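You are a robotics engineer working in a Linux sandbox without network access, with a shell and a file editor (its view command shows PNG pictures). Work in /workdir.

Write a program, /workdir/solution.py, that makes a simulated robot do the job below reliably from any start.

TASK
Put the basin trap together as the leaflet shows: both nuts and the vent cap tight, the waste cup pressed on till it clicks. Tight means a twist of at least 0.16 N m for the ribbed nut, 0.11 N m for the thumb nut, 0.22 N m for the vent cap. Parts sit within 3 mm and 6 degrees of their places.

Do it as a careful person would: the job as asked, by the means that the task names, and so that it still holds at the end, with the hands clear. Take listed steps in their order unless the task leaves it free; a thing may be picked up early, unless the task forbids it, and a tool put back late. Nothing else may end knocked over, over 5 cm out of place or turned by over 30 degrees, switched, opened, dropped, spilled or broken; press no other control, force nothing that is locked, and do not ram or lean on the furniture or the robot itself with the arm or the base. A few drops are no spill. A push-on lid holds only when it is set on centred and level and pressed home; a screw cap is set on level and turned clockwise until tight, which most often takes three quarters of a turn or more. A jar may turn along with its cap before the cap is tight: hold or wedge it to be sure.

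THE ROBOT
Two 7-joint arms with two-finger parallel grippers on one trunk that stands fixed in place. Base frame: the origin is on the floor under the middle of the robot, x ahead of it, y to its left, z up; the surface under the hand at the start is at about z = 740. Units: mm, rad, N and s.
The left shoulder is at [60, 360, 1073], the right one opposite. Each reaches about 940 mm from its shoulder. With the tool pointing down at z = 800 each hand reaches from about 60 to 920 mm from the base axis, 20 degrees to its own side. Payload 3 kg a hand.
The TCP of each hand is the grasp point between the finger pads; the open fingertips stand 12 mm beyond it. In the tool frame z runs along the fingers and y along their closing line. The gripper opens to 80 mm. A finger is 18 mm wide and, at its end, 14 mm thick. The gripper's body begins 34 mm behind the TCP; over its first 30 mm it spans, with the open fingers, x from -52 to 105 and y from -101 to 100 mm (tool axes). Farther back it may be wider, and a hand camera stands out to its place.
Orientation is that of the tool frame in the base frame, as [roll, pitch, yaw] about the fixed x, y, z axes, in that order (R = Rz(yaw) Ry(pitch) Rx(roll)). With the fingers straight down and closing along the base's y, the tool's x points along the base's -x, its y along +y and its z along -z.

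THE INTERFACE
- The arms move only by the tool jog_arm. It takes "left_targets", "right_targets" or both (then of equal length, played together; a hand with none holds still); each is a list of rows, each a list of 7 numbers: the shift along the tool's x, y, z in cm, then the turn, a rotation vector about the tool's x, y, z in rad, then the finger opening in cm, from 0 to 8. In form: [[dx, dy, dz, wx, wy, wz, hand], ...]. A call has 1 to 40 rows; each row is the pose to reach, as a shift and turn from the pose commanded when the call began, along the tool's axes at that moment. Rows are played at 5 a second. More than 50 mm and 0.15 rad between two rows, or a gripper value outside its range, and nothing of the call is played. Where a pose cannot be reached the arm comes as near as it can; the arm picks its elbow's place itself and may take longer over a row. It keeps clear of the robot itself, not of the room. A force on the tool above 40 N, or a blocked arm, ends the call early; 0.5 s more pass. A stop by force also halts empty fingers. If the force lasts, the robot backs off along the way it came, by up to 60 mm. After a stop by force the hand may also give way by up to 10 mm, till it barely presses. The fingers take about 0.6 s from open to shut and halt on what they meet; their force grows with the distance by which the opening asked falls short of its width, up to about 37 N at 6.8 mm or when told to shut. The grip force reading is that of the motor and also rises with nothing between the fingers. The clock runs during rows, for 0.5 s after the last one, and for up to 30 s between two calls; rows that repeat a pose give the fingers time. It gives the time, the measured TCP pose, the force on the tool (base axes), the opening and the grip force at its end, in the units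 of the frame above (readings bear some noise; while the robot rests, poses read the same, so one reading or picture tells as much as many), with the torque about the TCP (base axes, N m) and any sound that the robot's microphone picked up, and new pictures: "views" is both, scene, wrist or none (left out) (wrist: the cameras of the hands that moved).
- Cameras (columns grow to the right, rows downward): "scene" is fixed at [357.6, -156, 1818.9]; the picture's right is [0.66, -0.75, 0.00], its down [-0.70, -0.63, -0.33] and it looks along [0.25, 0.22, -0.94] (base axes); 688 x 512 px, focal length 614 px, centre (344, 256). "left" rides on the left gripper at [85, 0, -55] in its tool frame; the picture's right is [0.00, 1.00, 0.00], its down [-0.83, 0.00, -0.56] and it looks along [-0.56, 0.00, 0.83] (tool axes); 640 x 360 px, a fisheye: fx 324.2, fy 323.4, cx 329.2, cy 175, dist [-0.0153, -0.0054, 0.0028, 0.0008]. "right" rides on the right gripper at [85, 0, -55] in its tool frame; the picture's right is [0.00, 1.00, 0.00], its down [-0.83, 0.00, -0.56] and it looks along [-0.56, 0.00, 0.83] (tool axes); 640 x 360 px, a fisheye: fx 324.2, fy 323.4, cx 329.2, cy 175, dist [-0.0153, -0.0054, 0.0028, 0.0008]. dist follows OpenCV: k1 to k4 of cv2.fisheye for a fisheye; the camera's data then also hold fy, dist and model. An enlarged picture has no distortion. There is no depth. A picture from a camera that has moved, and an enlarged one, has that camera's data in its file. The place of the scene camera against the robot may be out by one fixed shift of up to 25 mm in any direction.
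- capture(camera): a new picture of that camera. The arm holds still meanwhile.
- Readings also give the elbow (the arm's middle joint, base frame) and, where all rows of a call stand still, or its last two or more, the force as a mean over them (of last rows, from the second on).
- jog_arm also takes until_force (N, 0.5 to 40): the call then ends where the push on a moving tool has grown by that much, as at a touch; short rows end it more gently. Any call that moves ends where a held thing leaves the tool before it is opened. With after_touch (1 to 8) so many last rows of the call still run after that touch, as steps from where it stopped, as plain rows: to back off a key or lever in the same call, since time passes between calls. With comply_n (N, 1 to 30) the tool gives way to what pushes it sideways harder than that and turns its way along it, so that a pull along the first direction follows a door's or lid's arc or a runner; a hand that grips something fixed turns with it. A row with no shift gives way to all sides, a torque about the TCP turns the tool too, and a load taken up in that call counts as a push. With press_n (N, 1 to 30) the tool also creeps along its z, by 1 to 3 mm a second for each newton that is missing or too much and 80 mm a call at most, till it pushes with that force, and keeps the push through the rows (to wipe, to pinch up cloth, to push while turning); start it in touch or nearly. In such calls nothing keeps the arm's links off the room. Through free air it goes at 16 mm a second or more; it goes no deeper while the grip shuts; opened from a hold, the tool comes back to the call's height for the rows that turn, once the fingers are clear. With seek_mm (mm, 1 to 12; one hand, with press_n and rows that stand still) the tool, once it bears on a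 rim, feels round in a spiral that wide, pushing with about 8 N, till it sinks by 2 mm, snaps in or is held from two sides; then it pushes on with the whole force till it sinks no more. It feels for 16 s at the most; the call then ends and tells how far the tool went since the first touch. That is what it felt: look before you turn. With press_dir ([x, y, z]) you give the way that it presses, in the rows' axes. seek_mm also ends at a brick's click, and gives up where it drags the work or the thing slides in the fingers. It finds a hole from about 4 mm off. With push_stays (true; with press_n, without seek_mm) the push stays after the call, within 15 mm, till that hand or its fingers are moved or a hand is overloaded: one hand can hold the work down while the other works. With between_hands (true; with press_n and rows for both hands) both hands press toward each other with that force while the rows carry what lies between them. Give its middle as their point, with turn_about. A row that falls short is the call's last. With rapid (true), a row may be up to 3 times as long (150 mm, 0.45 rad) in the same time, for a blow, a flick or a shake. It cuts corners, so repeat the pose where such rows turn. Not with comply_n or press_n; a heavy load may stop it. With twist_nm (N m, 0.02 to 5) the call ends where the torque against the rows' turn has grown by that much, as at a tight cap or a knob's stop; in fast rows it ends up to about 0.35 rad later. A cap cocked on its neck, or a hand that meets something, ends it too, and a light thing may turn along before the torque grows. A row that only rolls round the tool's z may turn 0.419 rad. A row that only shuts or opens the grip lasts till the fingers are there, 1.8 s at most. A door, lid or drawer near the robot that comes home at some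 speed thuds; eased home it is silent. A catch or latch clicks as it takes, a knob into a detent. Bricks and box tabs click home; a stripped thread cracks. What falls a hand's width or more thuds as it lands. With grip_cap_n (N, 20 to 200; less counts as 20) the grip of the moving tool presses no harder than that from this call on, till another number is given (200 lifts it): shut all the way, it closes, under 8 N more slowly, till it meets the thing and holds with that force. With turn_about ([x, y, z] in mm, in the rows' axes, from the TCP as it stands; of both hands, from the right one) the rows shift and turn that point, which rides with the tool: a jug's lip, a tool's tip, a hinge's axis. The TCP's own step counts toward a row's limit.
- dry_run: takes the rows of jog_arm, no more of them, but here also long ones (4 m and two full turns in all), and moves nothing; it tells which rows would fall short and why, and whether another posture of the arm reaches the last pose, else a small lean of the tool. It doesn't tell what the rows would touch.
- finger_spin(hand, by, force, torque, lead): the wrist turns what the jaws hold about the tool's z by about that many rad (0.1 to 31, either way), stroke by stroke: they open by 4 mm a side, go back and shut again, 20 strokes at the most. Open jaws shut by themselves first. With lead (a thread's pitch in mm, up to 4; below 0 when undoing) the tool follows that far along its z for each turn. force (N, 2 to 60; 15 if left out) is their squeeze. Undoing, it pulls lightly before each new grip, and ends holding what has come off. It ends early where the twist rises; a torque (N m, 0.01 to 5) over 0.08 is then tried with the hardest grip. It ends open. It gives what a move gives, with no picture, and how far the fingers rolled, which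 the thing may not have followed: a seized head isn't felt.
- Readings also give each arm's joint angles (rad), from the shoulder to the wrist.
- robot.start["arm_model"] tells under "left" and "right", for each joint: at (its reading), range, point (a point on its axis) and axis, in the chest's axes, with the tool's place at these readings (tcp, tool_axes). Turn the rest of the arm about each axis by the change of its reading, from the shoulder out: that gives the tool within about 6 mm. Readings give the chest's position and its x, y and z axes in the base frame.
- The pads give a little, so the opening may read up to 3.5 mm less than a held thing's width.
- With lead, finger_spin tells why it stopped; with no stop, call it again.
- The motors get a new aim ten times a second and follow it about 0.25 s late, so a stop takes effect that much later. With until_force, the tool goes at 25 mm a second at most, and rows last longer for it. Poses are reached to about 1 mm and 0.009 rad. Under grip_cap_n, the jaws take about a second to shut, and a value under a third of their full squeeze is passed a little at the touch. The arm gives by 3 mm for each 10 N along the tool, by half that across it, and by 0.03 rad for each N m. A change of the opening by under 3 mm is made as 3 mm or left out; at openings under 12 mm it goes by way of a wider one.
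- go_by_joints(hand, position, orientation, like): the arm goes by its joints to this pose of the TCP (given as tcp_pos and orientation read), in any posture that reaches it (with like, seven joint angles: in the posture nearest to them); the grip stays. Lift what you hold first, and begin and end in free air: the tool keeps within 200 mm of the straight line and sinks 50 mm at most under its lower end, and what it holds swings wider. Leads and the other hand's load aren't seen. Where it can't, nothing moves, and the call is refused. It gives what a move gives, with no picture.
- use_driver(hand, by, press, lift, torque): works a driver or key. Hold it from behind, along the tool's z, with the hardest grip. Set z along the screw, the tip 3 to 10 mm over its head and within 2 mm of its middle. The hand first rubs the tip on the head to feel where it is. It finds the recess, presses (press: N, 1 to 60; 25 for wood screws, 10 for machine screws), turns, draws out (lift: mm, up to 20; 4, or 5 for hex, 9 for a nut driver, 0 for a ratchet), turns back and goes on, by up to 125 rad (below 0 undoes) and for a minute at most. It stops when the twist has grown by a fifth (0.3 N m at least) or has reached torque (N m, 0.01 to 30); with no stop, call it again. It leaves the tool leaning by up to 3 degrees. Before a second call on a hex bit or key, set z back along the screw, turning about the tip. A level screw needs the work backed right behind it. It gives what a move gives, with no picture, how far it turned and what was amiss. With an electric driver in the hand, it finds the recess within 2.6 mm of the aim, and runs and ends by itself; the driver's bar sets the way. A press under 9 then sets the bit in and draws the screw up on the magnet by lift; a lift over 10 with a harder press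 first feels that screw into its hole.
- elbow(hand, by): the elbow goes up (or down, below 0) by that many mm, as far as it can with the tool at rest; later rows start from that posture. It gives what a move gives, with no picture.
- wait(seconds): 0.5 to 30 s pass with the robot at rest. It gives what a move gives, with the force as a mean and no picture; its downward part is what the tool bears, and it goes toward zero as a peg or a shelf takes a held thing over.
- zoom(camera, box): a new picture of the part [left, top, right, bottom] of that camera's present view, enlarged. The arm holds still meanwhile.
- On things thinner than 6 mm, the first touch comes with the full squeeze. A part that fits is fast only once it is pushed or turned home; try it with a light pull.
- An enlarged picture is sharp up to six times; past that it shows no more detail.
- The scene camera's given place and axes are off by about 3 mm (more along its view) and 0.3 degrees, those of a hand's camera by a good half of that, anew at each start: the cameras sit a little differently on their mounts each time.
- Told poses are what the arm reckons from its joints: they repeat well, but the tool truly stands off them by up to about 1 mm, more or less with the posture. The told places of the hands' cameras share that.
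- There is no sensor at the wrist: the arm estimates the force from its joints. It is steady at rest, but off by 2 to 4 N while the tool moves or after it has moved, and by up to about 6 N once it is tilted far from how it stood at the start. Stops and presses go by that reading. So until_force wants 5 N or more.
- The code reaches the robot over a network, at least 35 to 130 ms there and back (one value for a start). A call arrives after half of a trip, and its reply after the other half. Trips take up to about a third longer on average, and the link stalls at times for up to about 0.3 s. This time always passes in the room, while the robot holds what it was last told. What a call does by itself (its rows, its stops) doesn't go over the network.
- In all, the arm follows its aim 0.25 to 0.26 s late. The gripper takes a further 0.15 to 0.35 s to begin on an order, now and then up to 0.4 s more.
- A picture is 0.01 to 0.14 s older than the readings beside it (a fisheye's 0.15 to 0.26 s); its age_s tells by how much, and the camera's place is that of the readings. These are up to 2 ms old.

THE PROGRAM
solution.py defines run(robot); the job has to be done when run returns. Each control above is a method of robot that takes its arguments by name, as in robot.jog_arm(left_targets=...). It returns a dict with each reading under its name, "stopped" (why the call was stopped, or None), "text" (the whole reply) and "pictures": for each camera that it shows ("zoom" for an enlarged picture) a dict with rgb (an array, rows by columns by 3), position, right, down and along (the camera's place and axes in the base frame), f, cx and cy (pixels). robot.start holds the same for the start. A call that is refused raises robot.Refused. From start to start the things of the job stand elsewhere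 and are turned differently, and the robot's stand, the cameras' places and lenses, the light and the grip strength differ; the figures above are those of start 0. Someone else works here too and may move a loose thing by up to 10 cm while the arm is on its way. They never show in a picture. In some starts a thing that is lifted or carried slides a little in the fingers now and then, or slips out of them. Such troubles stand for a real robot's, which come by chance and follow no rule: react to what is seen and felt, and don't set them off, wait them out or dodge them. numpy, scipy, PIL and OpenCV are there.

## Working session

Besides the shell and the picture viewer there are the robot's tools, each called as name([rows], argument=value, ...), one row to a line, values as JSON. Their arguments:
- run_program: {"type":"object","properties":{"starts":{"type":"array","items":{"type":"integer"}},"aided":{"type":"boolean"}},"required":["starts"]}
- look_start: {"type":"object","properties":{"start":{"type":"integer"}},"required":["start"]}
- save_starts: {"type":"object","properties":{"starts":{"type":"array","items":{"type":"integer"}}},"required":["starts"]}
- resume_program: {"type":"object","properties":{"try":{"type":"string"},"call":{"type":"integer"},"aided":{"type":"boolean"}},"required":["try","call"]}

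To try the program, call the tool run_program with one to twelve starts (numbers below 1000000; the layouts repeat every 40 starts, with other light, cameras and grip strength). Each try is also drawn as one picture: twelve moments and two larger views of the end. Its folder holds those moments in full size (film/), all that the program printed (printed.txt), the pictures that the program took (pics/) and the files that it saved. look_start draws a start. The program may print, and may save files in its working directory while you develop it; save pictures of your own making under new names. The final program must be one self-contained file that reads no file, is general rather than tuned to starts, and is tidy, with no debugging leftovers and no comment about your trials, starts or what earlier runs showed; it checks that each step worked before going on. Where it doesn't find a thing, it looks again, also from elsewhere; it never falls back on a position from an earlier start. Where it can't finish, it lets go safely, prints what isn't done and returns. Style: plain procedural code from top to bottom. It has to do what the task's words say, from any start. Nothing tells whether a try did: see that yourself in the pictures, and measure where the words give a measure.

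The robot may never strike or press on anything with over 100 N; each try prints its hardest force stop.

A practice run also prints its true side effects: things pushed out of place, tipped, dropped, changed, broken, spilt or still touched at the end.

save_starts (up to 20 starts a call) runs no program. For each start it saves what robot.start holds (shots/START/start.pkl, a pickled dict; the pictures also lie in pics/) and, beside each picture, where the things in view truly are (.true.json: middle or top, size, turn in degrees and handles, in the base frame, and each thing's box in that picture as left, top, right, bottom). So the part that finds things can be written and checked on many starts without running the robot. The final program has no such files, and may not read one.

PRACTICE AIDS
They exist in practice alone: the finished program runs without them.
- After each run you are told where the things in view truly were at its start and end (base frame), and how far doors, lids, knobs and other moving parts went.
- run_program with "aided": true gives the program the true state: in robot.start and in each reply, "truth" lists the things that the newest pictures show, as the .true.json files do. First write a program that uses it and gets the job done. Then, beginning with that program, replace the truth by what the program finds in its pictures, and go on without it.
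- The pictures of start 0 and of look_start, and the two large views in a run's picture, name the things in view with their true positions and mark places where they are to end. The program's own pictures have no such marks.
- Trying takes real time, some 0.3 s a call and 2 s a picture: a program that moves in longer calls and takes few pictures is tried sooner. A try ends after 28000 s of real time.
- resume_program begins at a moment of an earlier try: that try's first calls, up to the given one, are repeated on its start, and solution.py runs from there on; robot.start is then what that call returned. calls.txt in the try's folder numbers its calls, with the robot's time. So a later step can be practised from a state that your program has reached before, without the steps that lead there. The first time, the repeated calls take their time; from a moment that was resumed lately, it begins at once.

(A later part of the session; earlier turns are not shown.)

```bash
cd /workdir; cat src/40_survey.py src/50_reach.py
```

```text
# ---------------------------------------------------------------- finding things in wide pictures

# log(green / red), log(green / blue) and log(green), each less that of the table top: middles, then spreads.
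COLOURS = {
    'table': ((0, 0, -0.1), (0.09, 0.08, 0.45)),
    'white': ((-0.25, -0.18, 0.3), (0.06, 0.07, 0.45)),
    'dark': ((-0.31, -0.08, -1.15), (0.11, 0.14, 0.42)),
    'wood': ((-0.47, 0.19, 0), (0.1, 0.13, 0.45)),
    'blue': ((-0.1, -0.58, -0.35), (0.16, 0.17, 0.4)),
    'red': ((-1.05, 0.08, -0.5), (0.22, 0.16, 0.4)),
    'green': ((0.3, 0.42, 0.0), (0.16, 0.15, 0.45)),
    'yellow': ((-0.43, 1.15, 0.1), (0.17, 0.36, 0.5)),
}
LOOKS = {'pipe': ('white', 'dark', 'blue'), 'washer': ('blue',), 'nut': ('white', 'dark'), 'ring': ('red',),
         'seat': ('green',), 'float': ('yellow',), 'cap': ('white', 'dark'), 'cup': ('white', 'dark', 'yellow'),
         'gasket': ('dark',), 'strainer': ('white', 'dark'), 'thumb': ('yellow',), 'cover': ('white', 'dark')}

# The things that stay on the table are told by patches seen from above: colour, height, x and y ranges, weight.
# Their x points away from the robot and their y to its left.
PATCHES = {
    'trap': [('wood', 12, (-50, 50), (-110, 110), 2), ('wood', 12, (-62, 62), (-122, 122), -1),
             ('white', 100, (-18, 18), (-125, 62), 2), ('white', 100, (-30, 30), (-137, 74), -1)],
    'board': [('wood', 11, (-30, 30), (-145, 145), 2), ('wood', 11, (-40, 40), (-155, 155), -1),
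              ('table', 11, (-30, 30), (-145, 145), -2), ('table', 11, (-40, 40), (-155, 155), 1)],
    'leaflet': [('table', 0, (-116, -96), (-210, 210), 1), ('table', 0, (-96, -76), (-210, 210), -1),
                ('white', 0, (-96, -76), (-210, 210), 0.5),
                ('table', 40, (-86, -46), (-230, 230), 1), ('table', 40, (-86, -46), (-210, 210), -1.5)],
}
# Their solid blocks: x, y and z ranges.
BLOCKS = {
    'trap': [((-50, 50), (-110, 110), (0, 12)), ((-33, 33), (-51, 51), (0, 59)), ((-20, 20), (25, 66), (0, 122)),
             ((-22, 22), (-132, -45), (76, 128)), ((-20, 20), (-66, -25), (0, 145))],
    'board': [((-30, 30), (-145, 145), (0, 17))],
    'leaflet': [((-96 + 0.5 * z, 97), (-210, 210), (z, z + 5)) for z in range(0, 265, 5)],
}
CELL = 3.0
GRID = np.stack(np.meshgrid(np.arange(240, 1200, CELL), np.arange(-760, 860, CELL), indexing='ij'), -1)
BARE = np.zeros(GRID.shape[:2], bool)  # where the table top has been seen


def placed(name, points):
    """Points of a fixture's own frame in the base frame."""
    middle, yaw = FIXTURES[name]
    return middle + np.asarray(points, float) @ turn(UP * yaw).T


def ground(point):
    """The height of what a part would lie on at this place."""
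    for name in ('trap', 'board'):
        middle, yaw = FIXTURES[name]
        x, y, z = BLOCKS[name][0]
        if (np.abs((point - middle) @ turn(UP * yaw))[:2] < [x[1], y[1]]).all():
            return TABLE + z[1]
    return TABLE


def tint_of(rgb):
    light = np.log(cv2.GaussianBlur(rgb.astype(np.float32), (0, 0), 0.6) + 10)
    return np.dstack([light[..., 1] - light[..., 0], light[..., 1] - light[..., 2], light[..., 1]])


def table_tint(rgb):
    """The tint that the green table top has in a wide picture."""
    tint = tint_of(rgb)
    greenish = (tint[..., 0] > 0.12) & (tint[..., 1] > 0.03)
    return np.median(tint[greenish] if greenish.any() else tint.reshape(-1, 3), 0)


def colour_maps(rgb, table):
    """For each colour, how likely each pixel is to be of it."""
    tint = tint_of(rgb) - table
    near = {colour: (1 + (((tint - np.float32(middle)) / np.float32(spread)) ** 2).sum(2) / 6) ** -5
            for colour, (middle, spread) in COLOURS.items()}
    total = sum(near.values()) + 1e-5
    return {colour: m / total for colour, m in near.items()}


def colour_share(picture, table, name, fit):
    """How much of what a close picture should show of a part has the part's colour."""
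    frame = swing(UP, fit.axis)
    points = SKIN[name].reshape(-1, 3)[::3]
    points = points[in_sight(points, (picture['position'] - fit.foot) @ frame, [(name, 0), *stack_under(name, fit.foot)])]
    small = cv2.resize(picture['rgb'], None, fx=0.25, fy=0.25, interpolation=cv2.INTER_AREA)
    colours = colour_maps(small, table)
    u, v = np.clip(project(picture, fit.foot + points @ frame.T) / 4, 0, np.array(small.shape[1::-1]) - 1).astype(int).T
    shown = picture['hidden'][4 * v, 4 * u] == 0
    return sum(colours[colour][v, u] for colour in LOOKS[name]) @ shown / (shown.sum() + 1)


def as_view(picture, hand_at, hand_axes, width):
    """A hand's wide picture with its colour maps; what the hand itself covers is marked as hidden."""
    view = dict(picture, colours=colour_maps(picture['rgb'], table_tint(picture['rgb'])))
    view['hidden'] = cv2.dilate(finger_mask(view, hand_at, hand_axes, width), np.ones((9, 9), np.uint8))
    view['hidden'][-36:] = 1
    view['hidden'][:, :16] = 1
    view['hidden'][:, -16:] = 1
    return view


def from_above(views, colours, z):
    """How much of these colours the views show, on the whole, at each cell of the level z."""
    points = np.dstack([GRID, np.full(GRID.shape[:2], z)])
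    total, count = 0, 0.05
    for view in views:
        levels = view.setdefault('levels', {})
        if z not in levels:
            pixels = project(view, points).astype(np.float32)
            steep = unit(view['position'] - points)[..., 2].astype(np.float32)
            levels[z] = pixels, steep ** 4 * cv2.remap(1 - view['hidden'], pixels, None, cv2.INTER_NEAREST)
        pixels, weight = levels[z]
        total = total + weight * cv2.remap(sum(view['colours'][c] for c in colours), pixels, None, cv2.INTER_LINEAR)
        count = count + weight
    return total / count


def find_fixture(views, name, allowed):
    """The foot's middle, the yaw and the fit (0 to 1) of the place among the allowed cells that suits a fixture best."""
    patches = PATCHES[name]
    maps = {(colour, z): from_above(views, [colour], TABLE + z) for colour, z, *_ in patches}
    reach = np.arange(-84, 85) * CELL
    x, y = np.meshgrid(reach, reach, indexing='ij')
    best = -1, None, None
    for yaw in np.radians(np.arange(-40, 41, 2)):
        u, v = x * np.cos(yaw) + y * np.sin(yaw), y * np.cos(yaw) - x * np.sin(yaw)
        kernels = {key: np.zeros(x.shape, np.float32) for key in maps}
        for colour, z, (u0, u1), (v0, v1), weight in patches:
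            inside = np.minimum(np.minimum(u - u0, u1 - u), np.minimum(v - v0, v1 - v))
            kernels[colour, z] += weight * np.clip(inside / CELL + 0.5, 0, 1)
        score = sum(cv2.filter2D(maps[key], -1, kernels[key], borderType=cv2.BORDER_CONSTANT) for key in maps)
        score = np.where(allowed, score / sum(np.maximum(k, 0).sum() for k in kernels.values()), -1)
        if score.max() > best[0]:
            best = float(score.max()), np.r_[GRID.reshape(-1, 2)[score.argmax()], TABLE], yaw
    return best[1], best[2], best[0]


def hide_fixtures(view):
    """Marks what the trap's body, the parts on it and the leaflet cover in a view as hidden."""
    for name in MOUNTED:
        paint_hull(view['hidden'], view, hull_points(name, *PARTS[name]))
    for name, blocks in (('trap', BLOCKS['trap'][1:]), ('leaflet', BLOCKS['leaflet'])):
        for x, y, z in blocks:
            cuts = np.linspace(*y, 7)
            for piece in zip(cuts, cuts[1:]):
                paint_hull(view['hidden'], view, placed(name, box_corners(x, piece, z)))
    view['levels'] = {}


def outline_fit(views, name, foot, axis):
    """Shifts a part over the table to where its outline best bounds its colour in all views. Gives the foot and the fit."""
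    rings = foot + SKIN[name] @ swing(UP, axis).T
    middle = middle_of(name, foot, axis)
    shifts = np.array([(x, y, 0) for x in range(-14, 15) for y in range(-14, 15)], float)
    total, count = np.zeros(len(shifts)), 0.15
    for view in views:
        pixels = project(view, rings)
        low, high = pixels.min((0, 1)).astype(int) - 4, pixels.max((0, 1)).astype(int) + 6
        if (low < -20).any() or (high > [660, 380]).any():
            continue
        shape = np.zeros((high - low)[::-1], np.uint8)
        cv2.polylines(shape, np.round((pixels - low) * 16).astype(np.int32), True, 1, shift=4)
        shape = cv2.morphologyEx(shape, cv2.MORPH_CLOSE, np.ones((2, 2), np.uint8), anchor=(0, 0))
        inner = (shape - 0.2 * cv2.erode(shape, np.ones((7, 7), np.uint8))).astype(np.float32)
        outer = (cv2.dilate(shape, np.ones((7, 7), np.uint8)) - shape).astype(np.float32)
        size, centre = tuple(int(n) for n in high - low + 60), tuple(float(c) for c in (low + high - 1) / 2)
        seen = cv2.getRectSubPix(1 - view['hidden'].astype(np.float32), size, centre)
        seen[:max(0, 30 - low[1])] = 0
        colour = seen * cv2.getRectSubPix(sum(view['colours'][c] for c in LOOKS[name]), size, centre)
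        sums = [cv2.matchTemplate(m, band / band.sum(), cv2.TM_CCORR) for band in (inner, outer) for m in (colour, seen)]
        u, v = np.clip(project(view, middle + shifts) - project(view, middle) + 30.5, 0, 60).astype(int).T
        inside, inside_seen, outside, outside_seen = (s[v, u] for s in sums)
        weight = (inside_seen * outside_seen) * unit(view['position'] - middle)[2] ** 2
        total += weight * (inside / (inside_seen + 0.01) - outside / (outside_seen + 0.01))
        count = count + weight
    best = np.argmax(total / count)
    return foot + shifts[best], float((total / count)[best])


def likely_places(views, name):
    """Places on the table where a spot of the part's colour and size stands out."""
    r = np.hypot(*np.mgrid[-16:17, -16:17]) * CELL
    spot = (r <= RADIUS[name]) & (r >= (BORE[name] if name in RINGS else 0))
    halo = (r <= RADIUS[name] + 15) & ~spot
    spots = cv2.filter2D(from_above(views, LOOKS[name], TABLE + 18), -1, spot / spot.sum() - halo / halo.sum())
    on_table = cv2.GaussianBlur(from_above(views, ('table', 'wood'), TABLE), (0, 0), 35 / CELL) > 0.25
    peaks = np.flatnonzero((spots == cv2.dilate(spots, np.ones((11, 11), np.uint8))) & (spots > 0.08) & on_table)
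    places = [GRID.reshape(-1, 2)[k] for k in peaks[np.argsort(-spots.ravel()[peaks])][:14]]
    return [np.r_[place, ground(np.r_[place, 0])] for place in places]


def find_parts(views, names):
    """Shares the spots in the views out among these parts. Gives foot, axis and fit of each part that gets one."""
    places, found = [], {}
    for row, name in enumerate(names):
        for place in likely_places(views, name):
            foot, fit = outline_fit(views, name, place, UP)
            column = next((k for k, other in enumerate(places) if np.linalg.norm((other - foot)[:2]) < 19), len(places))
            if name in PARTS and fit > 0.3 and np.linalg.norm(PARTS[name][0] - foot) < 12:
                fit += 0.15
            if fit > 0.3 and fit > found.get((row, column), (0, 0, 0))[2]:
                found[row, column] = foot, UP, fit
                places += [foot] * (column == len(places))
    fits = np.zeros((len(names), len(places)))
    for key, (foot, axis, fit) in found.items():
        fits[key] = fit
    return {names[key[0]]: found[key] for key in zip(*linear_sum_assignment(-fits ** 2)) if key in found}


def likely_poses(views, name):
    """For each spot of the views that may be this part, standing or fallen, its poses there; the likeliest come first."""
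    axes = [leaning(tilt, towards) for tilt in set(RESTS[name][:45 if name in RINGS else None])
            for towards in (np.radians(np.arange(0, 360, 30)) if np.sin(tilt) > 0.1 else [0])]
    others = [middle_of(other, *PARTS[other]) for other in STEPS if other in PARTS and other not in LAST_SEEN]
    spots = []
    for place in likely_places(views, name):
        if all(np.linalg.norm((place - other)[:2]) > 19 for other in others):
            poses = []
            for axis in axes:
                foot, fit = outline_fit(views, name, laid(name, place, axis), axis)
                foot, fit = outline_fit(views, name, foot, axis) if fit > 0.2 else (foot, fit)
                if all(np.linalg.norm((middle_of(name, foot, axis) - other)[:2]) > 19 for other in others):
                    poses.append((foot, axis, fit))
            spots.append(sorted(poses, key=lambda pose: -pose[2]))
    return sorted((poses for poses in spots if poses and poses[0][2] > 0.25), key=lambda poses: -poses[0][2])


# ---------------------------------------------------------------- reach and clearance

def chain(hand, joints):
    """For rows of joint angles: the points and the directions of the joints' axes, and the tool's place and axes."""
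    model = ARMS[hand]['model']
    spin, shift = np.tile(np.eye(3), (len(joints), 1, 1)), np.zeros((len(joints), 3))
    points, directions = [], []
    for k in range(7):
        points.append(spin @ model['point'][k] + shift)
        directions.append(spin @ model['axis'][k])
        spin = turn(directions[k] * (joints[:, k] - model['at'][k])[:, None]) @ spin
        shift = points[k] - spin @ model['point'][k]
    return np.stack(points, 1), np.stack(directions, 1), spin @ model['tcp'] + shift, spin @ model['tool_axes'].T


def solve_joints(hand, ats, axes, joints):
    """Joint angles for tool poses, sought from the given ones, and how far each set stays from the joints' ends."""
    low, high = ARMS[hand]['model']['range'].T
    for damping in np.geomspace(100, 3, 30):
        points, directions, at, frames = chain(hand, joints)
        miss = np.c_[ats - at, 300 * Rotation.from_matrix(axes @ frames.transpose(0, 2, 1)).as_rotvec()]
        rates = np.concatenate([np.cross(directions, at[:, None] - points), 300 * directions], 2)
        step = rates @ np.linalg.solve(rates.transpose(0, 2, 1) @ rates + damping ** 2 * np.eye(6), miss[..., None])
        joints = np.clip(joints + np.clip(step[..., 0], -0.4, 0.4), low, high)
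    leeway = np.minimum(joints - low, high - joints).min(1)
    return joints, np.where(np.linalg.norm(miss, axis=1) < 0.5, leeway, -1)


def box_skin(x, y, z, step):
    """Points on the faces of a box."""
    sides = [np.linspace(a, b, int(np.ceil((b - a) / step)) + 1) for a, b in (x, y, z)]
    grid = np.stack(np.meshgrid(*sides), -1).reshape(-1, 3)
    return grid[((grid == grid.min(0)) | (grid == grid.max(0))).any(1)]


# The gripper's body, its camera and the last two links in the tool frame, and the lower half of a ball.
HAND = np.vstack([*[box_skin((-x, x), (-101, 101), (z, z), 11) for x, z in zip(np.linspace(21, 30, 6), np.linspace(-33, -100, 6))],
                  box_skin((-52, -26), (-17, 17), (-90, -49), 12), box_skin((26, 76), (-14, 14), (-95, -60), 14),
                  [88, 0, -57] + box_skin((-13, 13), (-13, 13), (-13, 13), 9) @ turn([0, 0.59, 0]),
                  box_skin((-33, 33), (44, 92), (-157, -106), 16), box_skin((-12, 12), (-101, -44), (-150, -106), 16),
                  *[circle(45 if z > -160 else 49, z, 24) for z in range(-106, -300, -24)]])
BALL = np.vstack([circle(np.sin(a), -np.cos(a), int(3 + 22 * np.sin(a))) for a in np.arange(0.1, 1.6, 0.28)])
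# The forearm as balls: how far back from the wrist, how far toward the robot's middle, and the radius.
FOREARM = np.array([(0, -5, 58), (0, 40, 56), (0, 80, 56), (50, 85, 46), (95, 80, 40), (140, 70, 40), (190, 50, 46),
                    (240, 20, 58), (290, 0, 62), (340, 0, 64), (390, 0, 70)])


def tool_points(opening, holds=None):
    """Points all over the hand, its fingers and what they hold, in the tool frame."""
    gap = opening / 2
    finger = np.vstack([box_skin((-9, 9), (gap, gap + 15), (-12, 12), 5), box_skin((-11, 11), (gap + 5, gap + 28), (-34, -22), 8)])
    load = [hull_points(holds['name'], holds['foot'], holds['axis'])] if holds else []
    return np.vstack([HAND, finger, finger * [1, -1, 1], *load])


def arm_points(hand, joints, tool):
    """Points all over the tool and under the forearm, for rows of joint angles."""
    points, directions, at, axes = chain(hand, joints)
    sign = np.sign(ARMS[hand]['shoulder'][1])
    middles = points[:, 4:5] + sign * FOREARM[:, :2] @ (directions[:, 4:6] * [[1], [-1]])
    balls = middles[:, :, None] + FOREARM[:, 2, None, None] * BALL
    return np.concatenate([at[:, None] + tool @ axes.transpose(0, 2, 1), balls.reshape(len(joints), -1, 3)], 1)


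def within_reach(hand, ats, axes):
    """Places of the tool, drawn in where the arm would be fully stretched, and how many mm it is short of that."""
    model = ARMS[hand]['model']
    shoulder, elbow, wrist = model['point'][[0, 3, 5]]
    offset, pointing = model['tool_axes'] @ (model['tcp'] - wrist), axes[..., 2]
    line = ats - offset[2] * pointing - shoulder
    line -= np.hypot(*offset[:2]) * unit(line - pointing * (line * pointing).sum(-1, keepdims=True))
    spare = np.linalg.norm(elbow - shoulder) + np.linalg.norm(wrist - elbow) - np.linalg.norm(line, axis=-1)
    return ats + unit(line * [1, 1, 0]) * 1.1 * np.minimum(spare - 3, 0)[..., None], spare


def elbow_up(hand, ats, axes):
    """The arm's usual posture for tool poses, and how far it stays from the joints' ends."""
    model = ARMS[hand]['model']
    roll = model['axis'][6] @ model['tool_axes'][2]
    seeds = np.tile([0, 0.5, 0, 1.7, 0, 0.94, 0], (len(ats), 1))
    seeds[:, 0] = bearing(hand, ats) * model['axis'][0][2]
    seeds[:, 6] = (bearing(hand, ats) - heading(hand, ats, axes)) * roll
    return solve_joints(hand, within_reach(hand, ats, axes)[0], axes, seeds)


def cells_of(points):
    """The rows and columns of the grid that lie under these points."""
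    cells = np.clip(np.round((points[..., :2] - GRID[0, 0]) / CELL), 0, np.array(GRID.shape[:2]) - 1).astype(np.int32)
    return cells[..., 0], cells[..., 1]


def heights(parts, skip=()):
    """The height of the fixtures and of these parts at each cell."""
    solids = [placed(name, box_corners(*block)) for name in FIXTURES if name not in skip for block in BLOCKS[name]]
    for name, (foot, axis) in parts.items():
        rims = hull_points(name, foot, axis).reshape(-1, 20, 3)
        solids += [] if name in skip else list(np.concatenate([rims, np.roll(rims, 1, 0)], 1))
    field = np.full(GRID.shape[:2], TABLE, np.float32)
    for points in sorted(solids, key=lambda solid: solid[:, 2].max()):
        cv2.fillConvexPoly(field, cv2.convexHull(np.stack(cells_of(points)[::-1], 1)), float(points[:, 2].max()))
    return field


def widened(field, margin):
    size = 2 * round(margin / CELL) + 1
    return cv2.dilate(field, cv2.getStructuringElement(cv2.MORPH_ELLIPSE, (size, size)))


def room(points, field, floor):
    """How many mm, up to 21, each set of points keeps from all that stands out of the floor; -1 if it meets something."""
    cells, kept = cells_of(points), np.full(len(points), -1.0)
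    for margin in (0, 3, 6, 9, 15, 21):
        tops = widened(field, margin)[cells]
        kept[(points[..., 2] >= np.where(tops > floor + 0.5, tops + min(margin, 9), floor)).all(1)] = margin
    return kept


def ease(hand, ats, axes, tool, field, floor, least_spare=4.0):
    """How well the arm stands at each of these tool poses; below 0 it can't, or it comes too near something."""
    (joints, leeway), spare = elbow_up(hand, ats, axes), within_reach(hand, ats, axes)[1]
    kept = room(arm_points(hand, joints, tool), field, floor)
    twist = np.abs(heading(hand, ats, axes) - easy_yaw(hand, ats))
    merit = 10 + np.sqrt(np.clip(kept, 0, 15)) * 2 + np.sqrt(np.clip(spare, 0, 64)) - 0.4 * twist ** 2
    return np.where((kept >= 3) & (spare > least_spare) & (leeway > 0.03) & (twist < 2.55), merit, -1)


Pose = namedtuple('Pose', 'hand at axes ease')


def easiest(poses):
    """The easiest of these poses; None if the arm can take none of them."""
    return max((pose for pose in poses if pose.ease >= 0), key=lambda pose: pose.ease, default=None)


def poses_over(hand, at, tool, field, floor, least_spare, aside=0.0):
    """The choices of holding the tool straight down at a place, or so far from it along the tool's y, all round."""
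    frames = np.array([tool_axes(easy_yaw(hand, at) + yaw) for yaw in np.linspace(-2.2, 2.2, 23)])
    ats = at + aside * frames[..., 1]
    return [Pose(hand, *choice) for choice in zip(ats, frames, ease(hand, ats, frames, tool, field, floor, least_spare))]


def resting_pose(hand):
    shoulder = ARMS[hand]['shoulder']
    return shoulder + [290, 70 * np.sign(shoulder[1]), 50], tool_axes(0)


def go_by_joints(robot, hand, at, axes, joints):
    """Takes a hand to a pose in the posture nearest to these joint angles, if the robot finds a way. Tells whether it did."""
    position, orientation = at - ARMS[hand]['bias'], Rotation.from_matrix(axes).as_euler('xyz')
    try:
        note(robot.go_by_joints(hand=hand, position=position.tolist(), orientation=orientation.tolist(), like=joints.tolist()))
    except robot.Refused:
        return False
    return True


def raise_elbow(robot, hand):
    """The elbow drifts sideways as the wrist turns. This brings it back up, where it is clear of the room."""
    shoulder, elbow, wrist = chain(hand, ARMS[hand]['joints'][None])[0][0, [0, 3, 5]]
    if angle_between(unit(np.cross(wrist - shoulder, elbow - shoulder)), unit(np.cross(wrist - shoulder, UP))) > 0.3:
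        note(robot.elbow(hand=hand, by=200))


def park(robot, hand):
    """Takes a hand up and to its own side, with the arm in its usual posture."""
    at, axes = resting_pose(hand)
    joints = elbow_up(hand, at[None], axes[None])[0][0]
    if np.linalg.norm(ARMS[hand]['at'] - at) > 70:
        pass_over(robot, hand, at, axes)
        if np.abs(ARMS[hand]['joints'] - joints).max() > 0.25:
            go_by_joints(robot, hand, at, axes, joints)


def travel(robot, hand, at, axes, opening=None):
    """Takes a hand to a pose, with the other one out of the way."""
    for other in ARMS:
        if other != hand and 'steadies' not in ARMS[other]:
            park(robot, other)
    pass_over(robot, hand, at, axes, opening)


def pass_over(robot, hand, at, axes, opening=None):
    """Takes a hand to a pose, or as near as it reaches, along a path that rises over whatever stands between."""
    arm = ARMS[hand]
    poses = [(arm['at'], arm['axes'])] + poses_between(hand, (arm['at'], arm['axes']), (at, axes), 25)
    ats, frames = (np.array(column) for column in zip(*poses))
    tool = np.vstack([tool_points(width, arm['holds']) for width in {arm['width'], opening or arm['width']}])
    points = arm_points(hand, elbow_up(hand, ats, frames)[0], tool)
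    levels = ats[:, 2] + np.maximum(widened(heights(PARTS), 27)[cells_of(points)] + 15 - points[..., 2], 0).max(1)
    index = np.arange(len(levels))
    levels = (levels - 18 * np.maximum(np.abs(index[:, None] - index) - 1, 0)).max(1)
    ats[:, 2] = np.minimum(np.maximum.accumulate(levels), np.maximum.accumulate(levels[::-1])[::-1])
    path = list(zip(within_reach(hand, ats, frames)[0], frames))
    at = within_reach(hand, at, axes)[0]
    stopped = ats[0, 2] > arm['at'][2] + 2 and move(robot, hand, *path[0])
    arm['opening'] = arm['opening'] if opening is None else opening
    path = [(arm['at'], arm['axes']), *path[1:]]
    rows = [pose for start, end in zip(path, path[1:]) for pose in poses_between(hand, start, end, 45)] + path[-1:]
    stopped = stopped or follow(robot, hand, rows + poses_between(hand, path[-1], (at, axes), 15) + [(at, axes)] * 3)
    if stopped:
        raise Trouble(f'the {hand} hand did not get through: {stopped}')
    raise_elbow(robot, hand)
```

```bash
cd /workdir; cat src/60_look.py src/65_search.py
```

```text
# ---------------------------------------------------------------- looking over the table

def look_at(robot, spots):
    """Wide views of these spots of the table, each by the hand on its side."""
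    views = []
    for x, y in sorted(spots, key=lambda spot: (spot[1] < 0, spot)):
        hand = 'right' if y < 0 else 'left'
        arm = ARMS[hand]
        offset = np.array([max(x - 50, 340), np.clip(y, -560, 600)]) - arm['shoulder'][:2]
        at = np.r_[arm['shoulder'][:2] + offset * min(1, 700 / np.linalg.norm(offset)), 1100]
        travel(robot, hand, at, tool_axes(0, np.arctan2(x - at[0] + 60, 450) - 0.59), 80)
        picture = robot.capture(camera=hand)['pictures'][hand]
        arm.setdefault('table tint', table_tint(picture['rgb']))
        picture = dict(picture, position=picture['position'] + arm['axes'] @ arm['lens_shift'] + arm['bias'])
        views.append(as_view(picture, arm['at'], arm['axes'], arm['width']))
    return views


def table_spots(rows, columns):
    """Spots of the table, given from the trap."""
    middle = FIXTURES['trap'][0]
    return [(middle[0] + x, middle[1] + y) for x in rows for y in columns]


def note_parts(views):
    """Brings the places of the loose parts up to date with what these views show. Those that have moved are in doubt."""
    for view in views:
        hide_fixtures(view)
    shown = from_above(views, COLOURS, TABLE) > 0.85
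    names = [name for name in STEPS if name not in MOUNTED and (name not in PARTS or shown[cells_of(PARTS[name][0])])]
    found = find_parts(views, names)
    for name in names:
        if name in PARTS and (name not in found or np.linalg.norm(found[name][0] - PARTS[name][0]) > 12):
            LAST_SEEN[name] = (found.get(name) or PARTS[name])[0]
        if name in found and (name in LAST_SEEN or name not in PARTS):
            PARTS[name] = found[name][:2]


def survey(robot):
    """Finds the trap, the board, the leaflet and the parts."""
    views = []
    for spots in ([(x, y) for x in (550, 770) for y in (-170, 170)], [(x, y) for x in (430, 660, 900) for y in (-330, 0, 330)]):
        views += look_at(robot, spots)
        middle, yaw, fit = find_fixture(views, 'trap', True)
        if fit > 0.35:
            break
    else:
        raise Trouble('the trap is not to be seen')
    FIXTURES['trap'] = middle, yaw
    distance = np.linalg.norm(GRID - middle[:2], axis=-1)
    for rows, columns in (((-90, 130), (-400, 450)), ((-170, 40, 250), (-300, 0, 300, 560))):
        views += look_at(robot, table_spots(rows, columns))
        FIXTURES['trap'] = find_fixture(views, 'trap', distance < 40)[:2]
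        FIXTURES['board'] = find_fixture(views, 'board', distance > 150)[:2]
        FIXTURES['leaflet'] = find_fixture(views, 'leaflet', (GRID[..., 0] > middle[0] + 120) & (distance < 550))[:2]
        note_parts(views)
        LAST_SEEN.clear()
        if all(name in PARTS for name in STEPS):
            break
    BARE[:] = from_above(views, ['table'], TABLE) > 0.6
    for name in STEPS:
        if name not in PARTS:
            LAST_SEEN[name] = middle
    PARTS['inlet'], PARTS['vent'] = ((rim, UP) for rim in placed('trap', [(0, 45, 125), (0, -45, 145)]))


def calibrate(robot, hand):
    """Finds how a hand's camera sits on its mount, by looking at one thing from three sides."""
    arm = ARMS[hand]
    for name in sorted(PARTS, key=lambda name: (name in STEPS, np.linalg.norm(PARTS[name][0] - arm['shoulder']))):
        foot = PARTS[name][0]
        at = foot + UP * (HEIGHT[name] + 55)
        frames = np.array([tool_axes(easy_yaw(hand, at) + yaw) for yaw in (1.7, 0, -1.7)])
        if name in RINGS or ease(hand, np.tile(at, (3, 1)), frames, tool_points(80), heights(PARTS), TABLE).min() < 0:
            continue
        sights = []
        for axes in frames:
            travel(robot, hand, at, axes, 80)
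            sights.append((arm['axes'], measure(robot, hand, name, foot, sideways=9, depth=7, above=-10)))
        rows = np.vstack([np.c_[np.eye(2), -axes[:2, :2]] for axes, fit in sights])
        seen = np.array([fit.foot for axes, fit in sights])
        answer = np.linalg.lstsq(rows, seen[:, :2].ravel(), rcond=None)[0]
        if min(fit.share for axes, fit in sights) > 0.7 and np.abs(rows @ answer - seen[:, :2].ravel()).max() < 0.7:
            arm['lens_shift'] = np.r_[answer[2:], seen[:, 2].mean() - foot[2]]
            return
    raise Trouble(f'the {hand} camera could not be set right')


def viewpoints(name, foot, axis=UP):
    """The easiest pose of each hand over a place from which it sees a part there, the easier one first."""
    at, field = middle_of(name, foot, axis), heights(PARTS)
    at[2] = max(hull_points(name, foot, axis)[:, 2].max() + 45, widened(field, 30)[cells_of(at)] - 15)
    poses = [easiest(poses_over(hand, at, tool_points(80), field, TABLE, -20)) for hand in ARMS]
    return {pose.hand: pose for pose in sorted(filter(None, poses), key=lambda pose: -pose.ease)}


def measure_necks(robot):
    """Measures the necks with each hand that gets over them, and makes the hands agree on where they are."""
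    measured = []
    for hand, arm in ARMS.items():
        for neck in sorted(('inlet', 'vent'), key=lambda neck: neck not in measured):
            pose = viewpoints(neck, PARTS[neck][0]).get(hand)
            if not pose or (neck in measured and arm['bias'].any()):
                continue
            travel(robot, hand, pose.at, pose.axes, 80)
            fit = measure(robot, hand, neck, PARTS[neck][0], sideways=9, depth=2)
            if fit.share < 0.7:
                raise Trouble(f'the {TITLE[neck]} is not where it seemed to be')
            off = (fit.foot - PARTS[neck][0]) * [1, 1, 0]
            if neck in measured:
                arm.update(bias=-off, at=arm['at'] - off, aim=arm['aim'] - off)
            else:
                PARTS[neck] = PARTS[neck][0] + off, UP
                measured.append(neck)
    if len(measured) < 2:
        raise Trouble('the trap is out of reach')
    middle, across = (PARTS['inlet'][0] + PARTS['vent'][0]) / 2, PARTS['inlet'][0] - PARTS['vent'][0]
    FIXTURES['trap'] = np.r_[middle[:2], TABLE], np.arctan2(-across[0], across[1])


# ---------------------------------------------------------------- looking for a part that has gone astray

def forget(name):
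    """Notes that a part isn't where it was thought to be, and gives the trouble to raise."""
    foot, axis = PARTS.pop(name)
    LAST_SEEN[name] = middle_of(name, foot, axis)
    return Trouble(f'the {TITLE[name]} is not where it should be')


def examine(robot, hand, name, guesses):
    """The fit that a close picture bears out best, starting from these guesses at a part's foot and axis; None if none."""
    picture = close_up(robot, hand, np.vstack([hull_points(name, *guess) for guess in guesses]), 12)
    fits = [fit_part(picture, name, foot, axis, 8, 5, tilt, -99, stack_under(name, foot))
            for foot, axis in guesses for tilt in ((0, 0.3) if level(axis) else (0.3,))]
    for fit in sorted(fits, key=lambda fit: -fit.support):
        if fit.share > 0.72 and colour_share(picture, ARMS[hand]['table tint'], name, fit) > 0.35:
            return fit


def found(name, fit):
    foot, axis = fit.foot, fit.axis
    if name in EITHER_WAY_UP and axis[2] < 0:
        foot, axis = foot + axis * HEIGHT[name], -axis
    PARTS[name] = foot, axis
    LAST_SEEN.pop(name)


def find_on_neck(robot, name):
    """Looks for a part on its neck, from where it belongs up to where it may have caught."""
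    step = STEPS[name]
    rim = PARTS[step.neck][0]
    guesses = [(rim + UP * z, UP) for z in np.arange(step.home, max(step.set_on, step.home) + 12, 8)]
    if name in RINGS:
        for towards in np.radians(np.arange(0, 360, 45)):
            axis = leaning(0.45, towards)
            guesses.append((rim + UP * (step.set_on - 5) + 2 * axis * [1, 1, 0], axis))
    for pose in viewpoints(name, rim + UP * step.set_on).values():
        travel(robot, pose.hand, pose.at, pose.axes, 80)
        fit = examine(robot, pose.hand, name, guesses)
        if fit:
            return fit


def find_on_table(robot, name, spots):
    """Looks for a part, standing or fallen, in wide views of these spots, and then closely where it seems to be."""
    views = look_at(robot, spots)
    note_parts(views)
    PARTS.pop(name, None)
    for poses in likely_poses(views, name)[:3]:
        guesses = [(foot, axis) for k, (foot, axis, fit) in enumerate(poses) if k < 3 or level(axis)]
        guesses += [(foot + axis * HEIGHT[name], -axis) for foot, axis in guesses if not level(axis)]
        for pose in list(viewpoints(name, *guesses[0]).values())[:1]:
            travel(robot, pose.hand, pose.at, pose.axes, 80)
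            fit = examine(robot, pose.hand, name, guesses)
            if fit:
                middle = middle_of(name, fit.foot, fit.axis)
                rests = laid(name, np.r_[middle[:2], ground(middle)], fit.axis)
                return fit._replace(foot=rests) if abs(rests[2] - fit.foot[2]) < 3 else fit


def search(robot, name):
    """Looks for a part where it was last seen, then all over the table."""
    x, y = place = LAST_SEEN[name][:2]
    PARTS.pop(name, None)
    at_neck = np.linalg.norm(place - PARTS[STEPS[name].neck][0][:2]) < 60 and all(n in MOUNTED for n in steps_before(name))
    fit = (at_neck and find_on_neck(robot, name)
           or find_on_table(robot, name, [(x - 70, y - 70), (x - 70, y + 70), (x + 110, y)])
           or find_on_table(robot, name, table_spots((-120, 110), (-450, -150, 150, 450))))
    if not fit:
        raise Trouble(f'the {TITLE[name]} is not to be seen')
    found(name, fit)
```

```bash
cd /workdir; cat src/70_take.py
```

```text
# ---------------------------------------------------------------- taking and putting down

LEANS = np.linspace(-1.5, 0.8, 24)


def wall_span(name):
    """From where to where, as radii, a pair of flat pads holds a ring's wall."""
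    return np.sqrt(BORE[name] ** 2 - 64), RADIUS[name]


def grip_width(name, axis, closing):
    """How wide a part, or a ring's wall, is between pads that close along this line."""
    if name in RINGS or upright(axis):
        return GRIP[name][1]
    skew = abs(axis @ closing)
    square = np.sqrt(1.0001 - skew ** 2)
    return min(2 * RADIUS[name] * square + HEIGHT[name] * skew, (2 * RADIUS[name] + 24 * skew) / square)


def open_for(name, axis=UP, closing=None):
    """How far the jaws stand open to go round a part or a ring's wall."""
    if name in RINGS:
        return np.ptp(wall_span(name)) + (9 if upright(axis) else 14)
    return min(grip_width(name, axis, closing) + (15 if upright(axis) else 22), 80)


def on_neck(name, foot):
    rim = PARTS[STEPS[name].neck][0]
    return np.linalg.norm((foot - rim)[:2]) < 25 and foot[2] > rim[2] - 45


def neck_and_parts(name):
    """The neck of a part and all parts that go on it."""
    return [STEPS[name].neck] + [other for other in STEPS if STEPS[other].neck == STEPS[name].neck]


def grip_place(name, foot, axis, axes, aside=0.0, lift=0.0):
    """Where the tool holds a part when it has these axes. A tilted ring is taken at the higher of two sides."""
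    pointing, closing = axes[:, 2], axes[:, 1]
    lowest = FINGERTIP * -pointing[2] + 9 * np.hypot(*pointing[:2])
    if name in RINGS:
        side = closing if upright(axis) or closing[:2] @ axis[:2] < 0 else -closing
        foot = foot + unit(side - axis * (side @ axis)) * np.mean(wall_span(name))
    if upright(axis):
        return foot + axis * GRIP[name][0] + UP * (lowest + lift) + (aside * axes[:, 0] - 4 * pointing) * [1, 1, 0]
    if name in RINGS:
        return foot - pointing * (GRIP[name][0] + FINGERTIP)
    at, z = foot + axis * WAIST[name] - 3 * pointing, hull_points(name, foot, axis)[:, 2]
    return np.r_[at[:2], max(at[2], z.min() + 1.5 + lift + lowest, z.max() - 30)]


def grips(hand, name, foot, axis, parts, leans, shift=(0, 0), skew=0.0):
    """The choices of gripping a part that lies among these other parts: so many mm aside and higher than is best,
    and so far askew of a part that has fallen over."""
    yaws = easy_yaw(hand, foot) + np.linspace(-2.5, 2.5, 51 if len(leans) == 1 else 31)
    if on_its_side(axis) and (name not in RINGS or on_neck(name, foot)):
        yaws = np.arctan2(axis[1], axis[0]) + np.array([0, np.pi]) + np.pi / 2 * (name in RINGS) + skew
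    frames = np.array([tool_axes(yaw, lean) for lean in leans for yaw in yaws])
    if grip_width(name, axis, frames[0][:, 1]) > 70:
        return []
    if name in RINGS and not upright(axis):
        frames = np.vstack([swing(UP, unit(axis * share + UP * (1 - share))) @ frames for share in (0, 0.25, 0.5, 0.75, 1)])
    ats = np.array([grip_place(name, foot, axis, axes, *shift) for axes in frames])
    field, floor = heights(parts, [name]), min(ground(foot), hull_points(name, foot, axis)[:, 2].min() + 3)
    if on_neck(name, foot):
        field, floor = heights(parts, neck_and_parts(name)), TABLE
        field[field < PARTS[STEPS[name].neck][0][2] + 1] = TABLE
    merits = ease(hand, ats, frames, tool_points(open_for(name, axis, frames[0][:, 1]) + 4), field, floor)
    merits -= 15 * (1 + frames[..., 2] @ axis) if name in RINGS else 4 * np.abs(frames[:, 2, 0]) + min(np.abs(shift).sum() / 2, 3)
    behind = ((hull_points(name, foot, axis) - ats[:, None]) @ frames)[..., 2].min(1) < 2.5 - PALM
    return [Pose(hand, *choice) for choice in zip(ats[~behind], frames[~behind], merits[~behind])]


def any_grips(name, without=()):
    """All grips that the hands can get on a part where it lies, if some others were not there; the easiest come last."""
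    (foot, axis), parts = PARTS[name], {other: pose for other, pose in PARTS.items() if other not in without}
    few = (-0.6, -0.4, -0.2, 0, 0.2, 0.4)
    if on_neck(name, foot):
        ways = [([0], (0, 0))]
    elif name in RINGS:
        ways = [(few, (0, 0))]
    elif upright(axis):
        ways = [(LEANS, (0, 0)), *[(few, (aside, 4)) for aside in (-4, 0, 4)]]
    else:
        ways = [(LEANS, (0, 0)), *[([0], (0, 12))] * (RADIUS[name] > 15)]
        ways += [(few, (0, 0), skew) for skew in np.radians(range(-75, 91, 15)) if skew and on_its_side(axis)]
    choices = [grip for hand in ARMS for way in ways for grip in grips(hand, name, foot, axis, parts, *way)]
    return sorted((grip for grip in choices if grip.ease >= 0), key=lambda grip: grip.ease)


def over_neck(hand, name, parts, side=1):
    """The choices of holding a part where it is set on. A ring is held at this side of it, tipped at first and then level."""
    rim, field = PARTS[STEPS[name].neck][0], heights(parts, neck_and_parts(name))
    at = rim + UP * (STEPS[name].set_on + GRIP[name][0] + FINGERTIP)
    if name not in RINGS:
        return poses_over(hand, at, tool_points(open_for(name)), field, rim[2], -3)
    aside = side * np.mean(wall_span(name))
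    tipped = (tool_points(40) + [0, aside, 0]) @ turn([-side * HOOK[name], 0, 0]).T
    return [min(pair, key=lambda pose: pose.ease) for pair in zip(
        poses_over(hand, at + UP * 8, tipped, field, rim[2], -3),
        poses_over(hand, at + UP * 8, tool_points(40), field, rim[2], -3, aside))]


def straight_grip(name, foot, axis, parts):
    """The easiest grip from straight above by a hand that also gets to the part's neck, if the part can be set on so."""
    options = []
    for hand in ARMS:
        there = easiest(over_neck(hand, name, parts))
        if there and (upright(axis) or name in RINGS):
            options += [grip._replace(ease=min(grip.ease, there.ease) + 0.3 * max(grip.ease, there.ease))
                        for grip in grips(hand, name, foot, axis, parts, [0]) if grip.ease >= 0]
    return easiest(options)


def hold_of(name, at, axes):
    """How a part that stands as noted would sit in the tool. The pads turn a ring's wall square to them."""
    foot, axis = PARTS[name]
    holds = {'name': name, 'foot': (foot - at) @ axes, 'axis': axis @ axes, 'width': grip_width(name, axis, axes[:, 1])}
    if name in RINGS and not upright(axis):
        holds['foot'] = np.array([0, np.copysign(np.mean(wall_span(name)), holds['foot'][1]), FINGERTIP + GRIP[name][0]])
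        holds['axis'] = unit(holds['axis'] * [1, 0, 1] - 0.05 * UP)
    return holds


def aim_at(robot, name, grip):
    """Looks at a part from over a grip, and gives the grip as it suits the part's true place."""
    foot, axis = PARTS[name]
    fit = measure(robot, grip.hand, name, foot, axis, sideways=9, depth=1.5, tilt=0 if level(axis) else 0.2, above=-99)
    if fit.share < 0.7:
        raise forget(name)
    yaw = turn(UP * (np.arctan2(*fit.axis[1::-1]) - np.arctan2(*axis[1::-1])) * on_its_side(axis))
    middle, eye = middle_of(name, foot, axis), hand_camera(grip.hand)['position']
    sight = middle_of(name, fit.foot, fit.axis) - eye
    seen = eye + sight * (middle[2] - eye[2]) / sight[2]
    PARTS[name] = seen + yaw @ (foot - middle), yaw @ axis
    return grip._replace(at=seen + yaw @ (grip.at - middle), axes=yaw @ grip.axes)


def take(robot, name, grip):
    """Grips a part and lifts it."""
    hand, arm, axis = grip.hand, ARMS[grip.hand], PARTS[name][1]
    over = max(hull_points(name, *PARTS[name])[:, 2].max() + FINGERTIP + 18 - grip.at[2], 25)
    opening = open_for(name, axis, grip.axes[:, 1])
    travel(robot, hand, grip.at + UP * over, grip.axes, opening)
    _, at, axes, _ = aim_at(robot, name, grip)
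    move(robot, hand, at + UP * (over - 12), axes, rest=1)
    if name in RINGS:
        stopped = move(robot, hand, at - UP * 5, axes, step=4, until_force=5)
        touched = arm['at'][2] + GRIP[name][0] - at[2] if stopped else 0
        at = at + UP * touched
        clear = touched < 3.5 and not move(robot, hand, at, axes, rest=2)
    else:
        move(robot, hand, at, axes, step=5, rest=2, until_force=8)
        clear = arm['at'][2] < at[2] + 2.5
    if clear:
        move(robot, hand, at, axes, 0, rest=4, grip_cap_n=20 if name in RINGS else 200)
    gripped = abs(arm['width'] - GRIP[name][1]) < 2.6 if name in RINGS or upright(axis) else arm['width'] > 4
    if not (clear and gripped):
        move(robot, hand, opening=opening, rest=3)
        move(robot, hand, at + UP * over, axes, step=8)
        raise forget(name)
    arm['holds'] = dict(hold_of(name, arm['at'], arm['axes']), width=arm['width'])
    del PARTS[name]
    if move(robot, hand, at + UP * 25, axes, step=8, until_force=15 if on_neck(name, at) else None):
        LAST_SEEN[name] = at
        let_go(robot, hand, over)
        raise Trouble(f'the {TITLE[name]} is stuck')


def check_load(robot, hand):
    """Measures how a part sits in the fingers."""
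    arm, holds = ARMS[hand], ARMS[hand]['holds']
    for reach, tilt in ((3, 0.12), (10, 0.5)):
        fit = measure(robot, hand, holds['name'], *load_pose(hand), sideways=reach, depth=reach, tilt=tilt)
        if fit.share > 0.65:
            holds.update(foot=(fit.foot - arm['at']) @ arm['axes'], axis=fit.axis @ arm['axes'])
            return
    raise Trouble(f"the {TITLE[holds['name']]} is not to be made out in the fingers")


def let_go(robot, hand, rise):
    """Opens the jaws a little and draws the hand up by so many mm."""
    arm = ARMS[hand]
    holds, arm['holds'] = arm['holds'], None
    at, axes, opening = arm['at'], arm['axes'], arm['width'] + 13
    if holds and holds['name'] in RINGS:
        at = at - axes[:, 1] * np.sign(holds['foot'][1]) * (2.5 if holds['name'] == 'gasket' else 0)
        opening = {'washer': 18, 'ring': 17, 'gasket': 16}[holds['name']]
    move(robot, hand, at, axes, opening, rest=5)
    move(robot, hand, at + UP * rise, axes, step=8)


def free_spots(name, near):
    """Places on the bare table with room for a part and the fingers round it; the nearest and handiest come first."""
    free = (cv2.morphologyEx(BARE.astype(np.uint8), cv2.MORPH_CLOSE, np.ones((25, 25), np.uint8)) > 0) & (heights(PARTS, [name]) <= TABLE)
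    room_round = cv2.distanceTransform(np.pad(free, 1).astype(np.uint8), cv2.DIST_L2, 3)[1:-1:10, 1:-1:10] * CELL
    wide = room_round > RADIUS[name] + 40
    spots, rim = GRID[::10, ::10][wide], PARTS[STEPS[name].neck][0]
    cost = (np.linalg.norm(spots - near[:2], axis=1) + 2 * np.linalg.norm(spots - rim[:2] + [150, 0], axis=1)
            - 3 * np.minimum(room_round[wide], 110))
    return [np.r_[spot, TABLE] for spot in spots[np.argsort(cost)]]


def landing(holds, lean):
    """For a held part that is put down at this lean: the height of the tool over the table, and how badly it turns out."""
    name, axes = holds['name'], tool_axes(0, lean)
    part = (hull_points(name, holds['foot'], holds['axis']) @ axes[2]).min()
    height = max(-part, FINGERTIP * np.cos(lean) + 9 * abs(np.sin(lean)) + 1, 6 - (HAND @ axes[2]).min())
    tilt = round(np.degrees(tilt_of(axes @ holds['axis'])))
    rests = RESTS[name][np.clip([tilt, tilt - 8, tilt + 8], 0, 180)]
    return height, 30 * rests.max() + 12 * abs(np.radians(tilt) - rests[0]) + 1.5 * (height + part) + abs(lean)


def stand(hand, holds, spot, lean):
    """The best pose at this lean in which a hand puts a part on a spot.

    A part that stays on its side is laid with its top toward the robot, where the hand can lean furthest over it."""
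    frames = np.array([tool_axes(easy_yaw(hand, spot) + yaw, lean) for yaw in np.linspace(-2.4, 2.4, 17)])
    ats = spot + UP * landing(holds, lean)[0] - frames @ middle_of(holds['name'], holds['foot'], holds['axis']) * [1, 1, 0]
    merits = ease(hand, ats + UP, frames, tool_points(holds['width'] + 15, holds), heights(PARTS, [holds['name']]), TABLE)
    merits += (merits >= 0) * 8 * (1 - (frames @ holds['axis'])[:, 0])
    return easiest(Pose(hand, *choice) for choice in zip(ats, frames, merits))


def put_down(robot, down):
    """Puts the part that a hand holds on the table."""
    arm, name = ARMS[down.hand], ARMS[down.hand]['holds']['name']
    travel(robot, down.hand, down.at + UP * 20, down.axes)
    move(robot, down.hand, down.at - UP * 5, down.axes, step=4, until_force=6)
    foot, axis = load_pose(down.hand)
    let_go(robot, down.hand, max(hull_points(name, foot, axis)[:, 2].max() + 30 - arm['at'][2], 25))
    PARTS[name] = np.r_[foot[:2], TABLE], UP
    if tilt_of(axis) > 0.3:
        LAST_SEEN[name] = middle_of(name, foot, axis)


def push_leaflet(robot, place):
    """Makes room at a place just before the leaflet: slides the nearer end of it back a little, but only once."""
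    middle, yaw = FIXTURES['leaflet']
    x, y, _ = (place - middle) @ turn(UP * yaw)
    if 'leaflet' in PUSHED or x < -230 or abs(y) > 280:
        return False
    ways = [(placed('leaflet', [-118, np.copysign(end, y), 40]), tool_axes(yaw + skew, lean))
            for end in (190, 170) for skew in (-0.5, 0, 0.5) for lean in (0.2, 0.35, 0.5)]
    (ats, frames), push, poses = (np.array(column) for column in zip(*ways)), turn(UP * yaw) @ [78, 0, 0], []
    for hand in ARMS:
        before = ease(hand, ats, frames, tool_points(0), heights(PARTS), TABLE)
        after = ease(hand, ats + push, frames, tool_points(0), heights(PARTS, ['leaflet']), TABLE)
        poses += [Pose(hand, *choice) for choice in zip(ats, frames, np.minimum(before, after))]
    pose = easiest(poses)
    if not pose:
        return False
    travel(robot, pose.hand, pose.at, pose.axes, 0)
    PUSHED.append('leaflet')
    move(robot, pose.hand, pose.at + push, pose.axes, step=4, until_force=12)
    move(robot, pose.hand, pose.at, pose.axes, step=10)
    views = look_at(robot, placed('leaflet', [(-96, -170, 0), (-96, 170, 0)])[:, :2].tolist())
    FIXTURES['leaflet'] = find_fixture(views, 'leaflet', np.linalg.norm(GRID - middle[:2], axis=-1) < 60)[:2]
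    return True


def ways_to_bring(name):
    """Grips on a part, each with a lean at which to put it down, and what that costs; the cheapest come first."""
    best = {(grip.hand, *np.round(PARTS[name][1] @ grip.axes, 2)): grip for grip in any_grips(name)}
    ways = []
    for grip in best.values():
        holds = hold_of(name, grip.at, grip.axes)
        askew = abs(holds['axis'][1])
        leans = LEANS if askew < 0.1 else [-np.arcsin(grip.axes[2, 0])]
        for cost, lean in sorted((landing(holds, lean)[1], lean) for lean in leans)[:2]:
            ways.append((cost + 8 * askew - grip.ease / 2, grip, holds, lean))
    return sorted(ways, key=lambda way: way[0])


def bring(robot, name, later):
    """Puts a part more upright if it has fallen, and on a spot where it can be taken from straight above,
    also once the parts stand as in later. Tells whether a way to do so was found."""
    ways, plans = ways_to_bring(name), []
    handy = (spot for spot in free_spots(name, PARTS[name][0])[:60] if straight_grip(name, spot, UP, later))
    spots = [spot for _, spot in zip(range(8), handy)] if ways else []
    for cost, grip, holds, lean in ways[:60]:
        downs = [(spot, stand(grip.hand, holds, spot, lean)) for spot in spots]
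        plans += [(cost + k - down.ease / 2, grip, spot, lean, down) for k, (spot, down) in enumerate(downs) if down]
        if len(plans) > (0 if upright(PARTS[name][1]) else 60):
            break
    if plans:
        cost, grip, spot, lean, down = min(plans, key=lambda plan: plan[0])
        take(robot, name, grip)
        put_down(robot, stand(grip.hand, ARMS[grip.hand]['holds'], spot, lean) or down)
    return bool(plans)


def make_room(robot, name):
    """Moves what keeps the hands from a part: a neighbour, or else the leaflet. Tells whether it did."""
    foot = PARTS[name][0]
    gaps = {other: np.linalg.norm(PARTS[other][0] - foot) for other in STEPS if other in PARTS and other not in (name, *MOUNTED)}
    near = sorted((other for other in gaps if gaps[other] < 140), key=gaps.get)
    for k, other in enumerate(near):
        if any_grips(name, near[:k + 1]) and bring(robot, other, PARTS):
            return True
    return push_leaflet(robot, foot)


def fetch(robot, name):
    """Takes a part so that it can be set on; one that has fallen or stands badly is first put right. Gives the hand."""
    for _ in range(7):
        if name in LAST_SEEN:
            search(robot, name)
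        grip = straight_grip(name, *PARTS[name], PARTS)
        if grip:
            take(robot, name, grip)
            return grip.hand
        if not (bring(robot, name, PARTS) or make_room(robot, name)):
            LAST_SEEN[name] = middle_of(name, *PARTS[name])
            break
    raise Trouble(f'no hand gets at the {TITLE[name]}')


def clear_away(robot):
    """Puts whatever a hand still holds on the table."""
    for hand, arm in ARMS.items():
        if arm['holds']:
            lean = min(LEANS, key=lambda lean: landing(arm['holds'], lean)[1])
            downs = (stand(hand, arm['holds'], spot, lean) for spot in free_spots(arm['holds']['name'], arm['at'])[:60])
            down = next(filter(None, downs), None)
            if not down:
                raise Trouble(f"there is no room to put the {TITLE[arm['holds']['name']]} down")
            put_down(robot, down)
```

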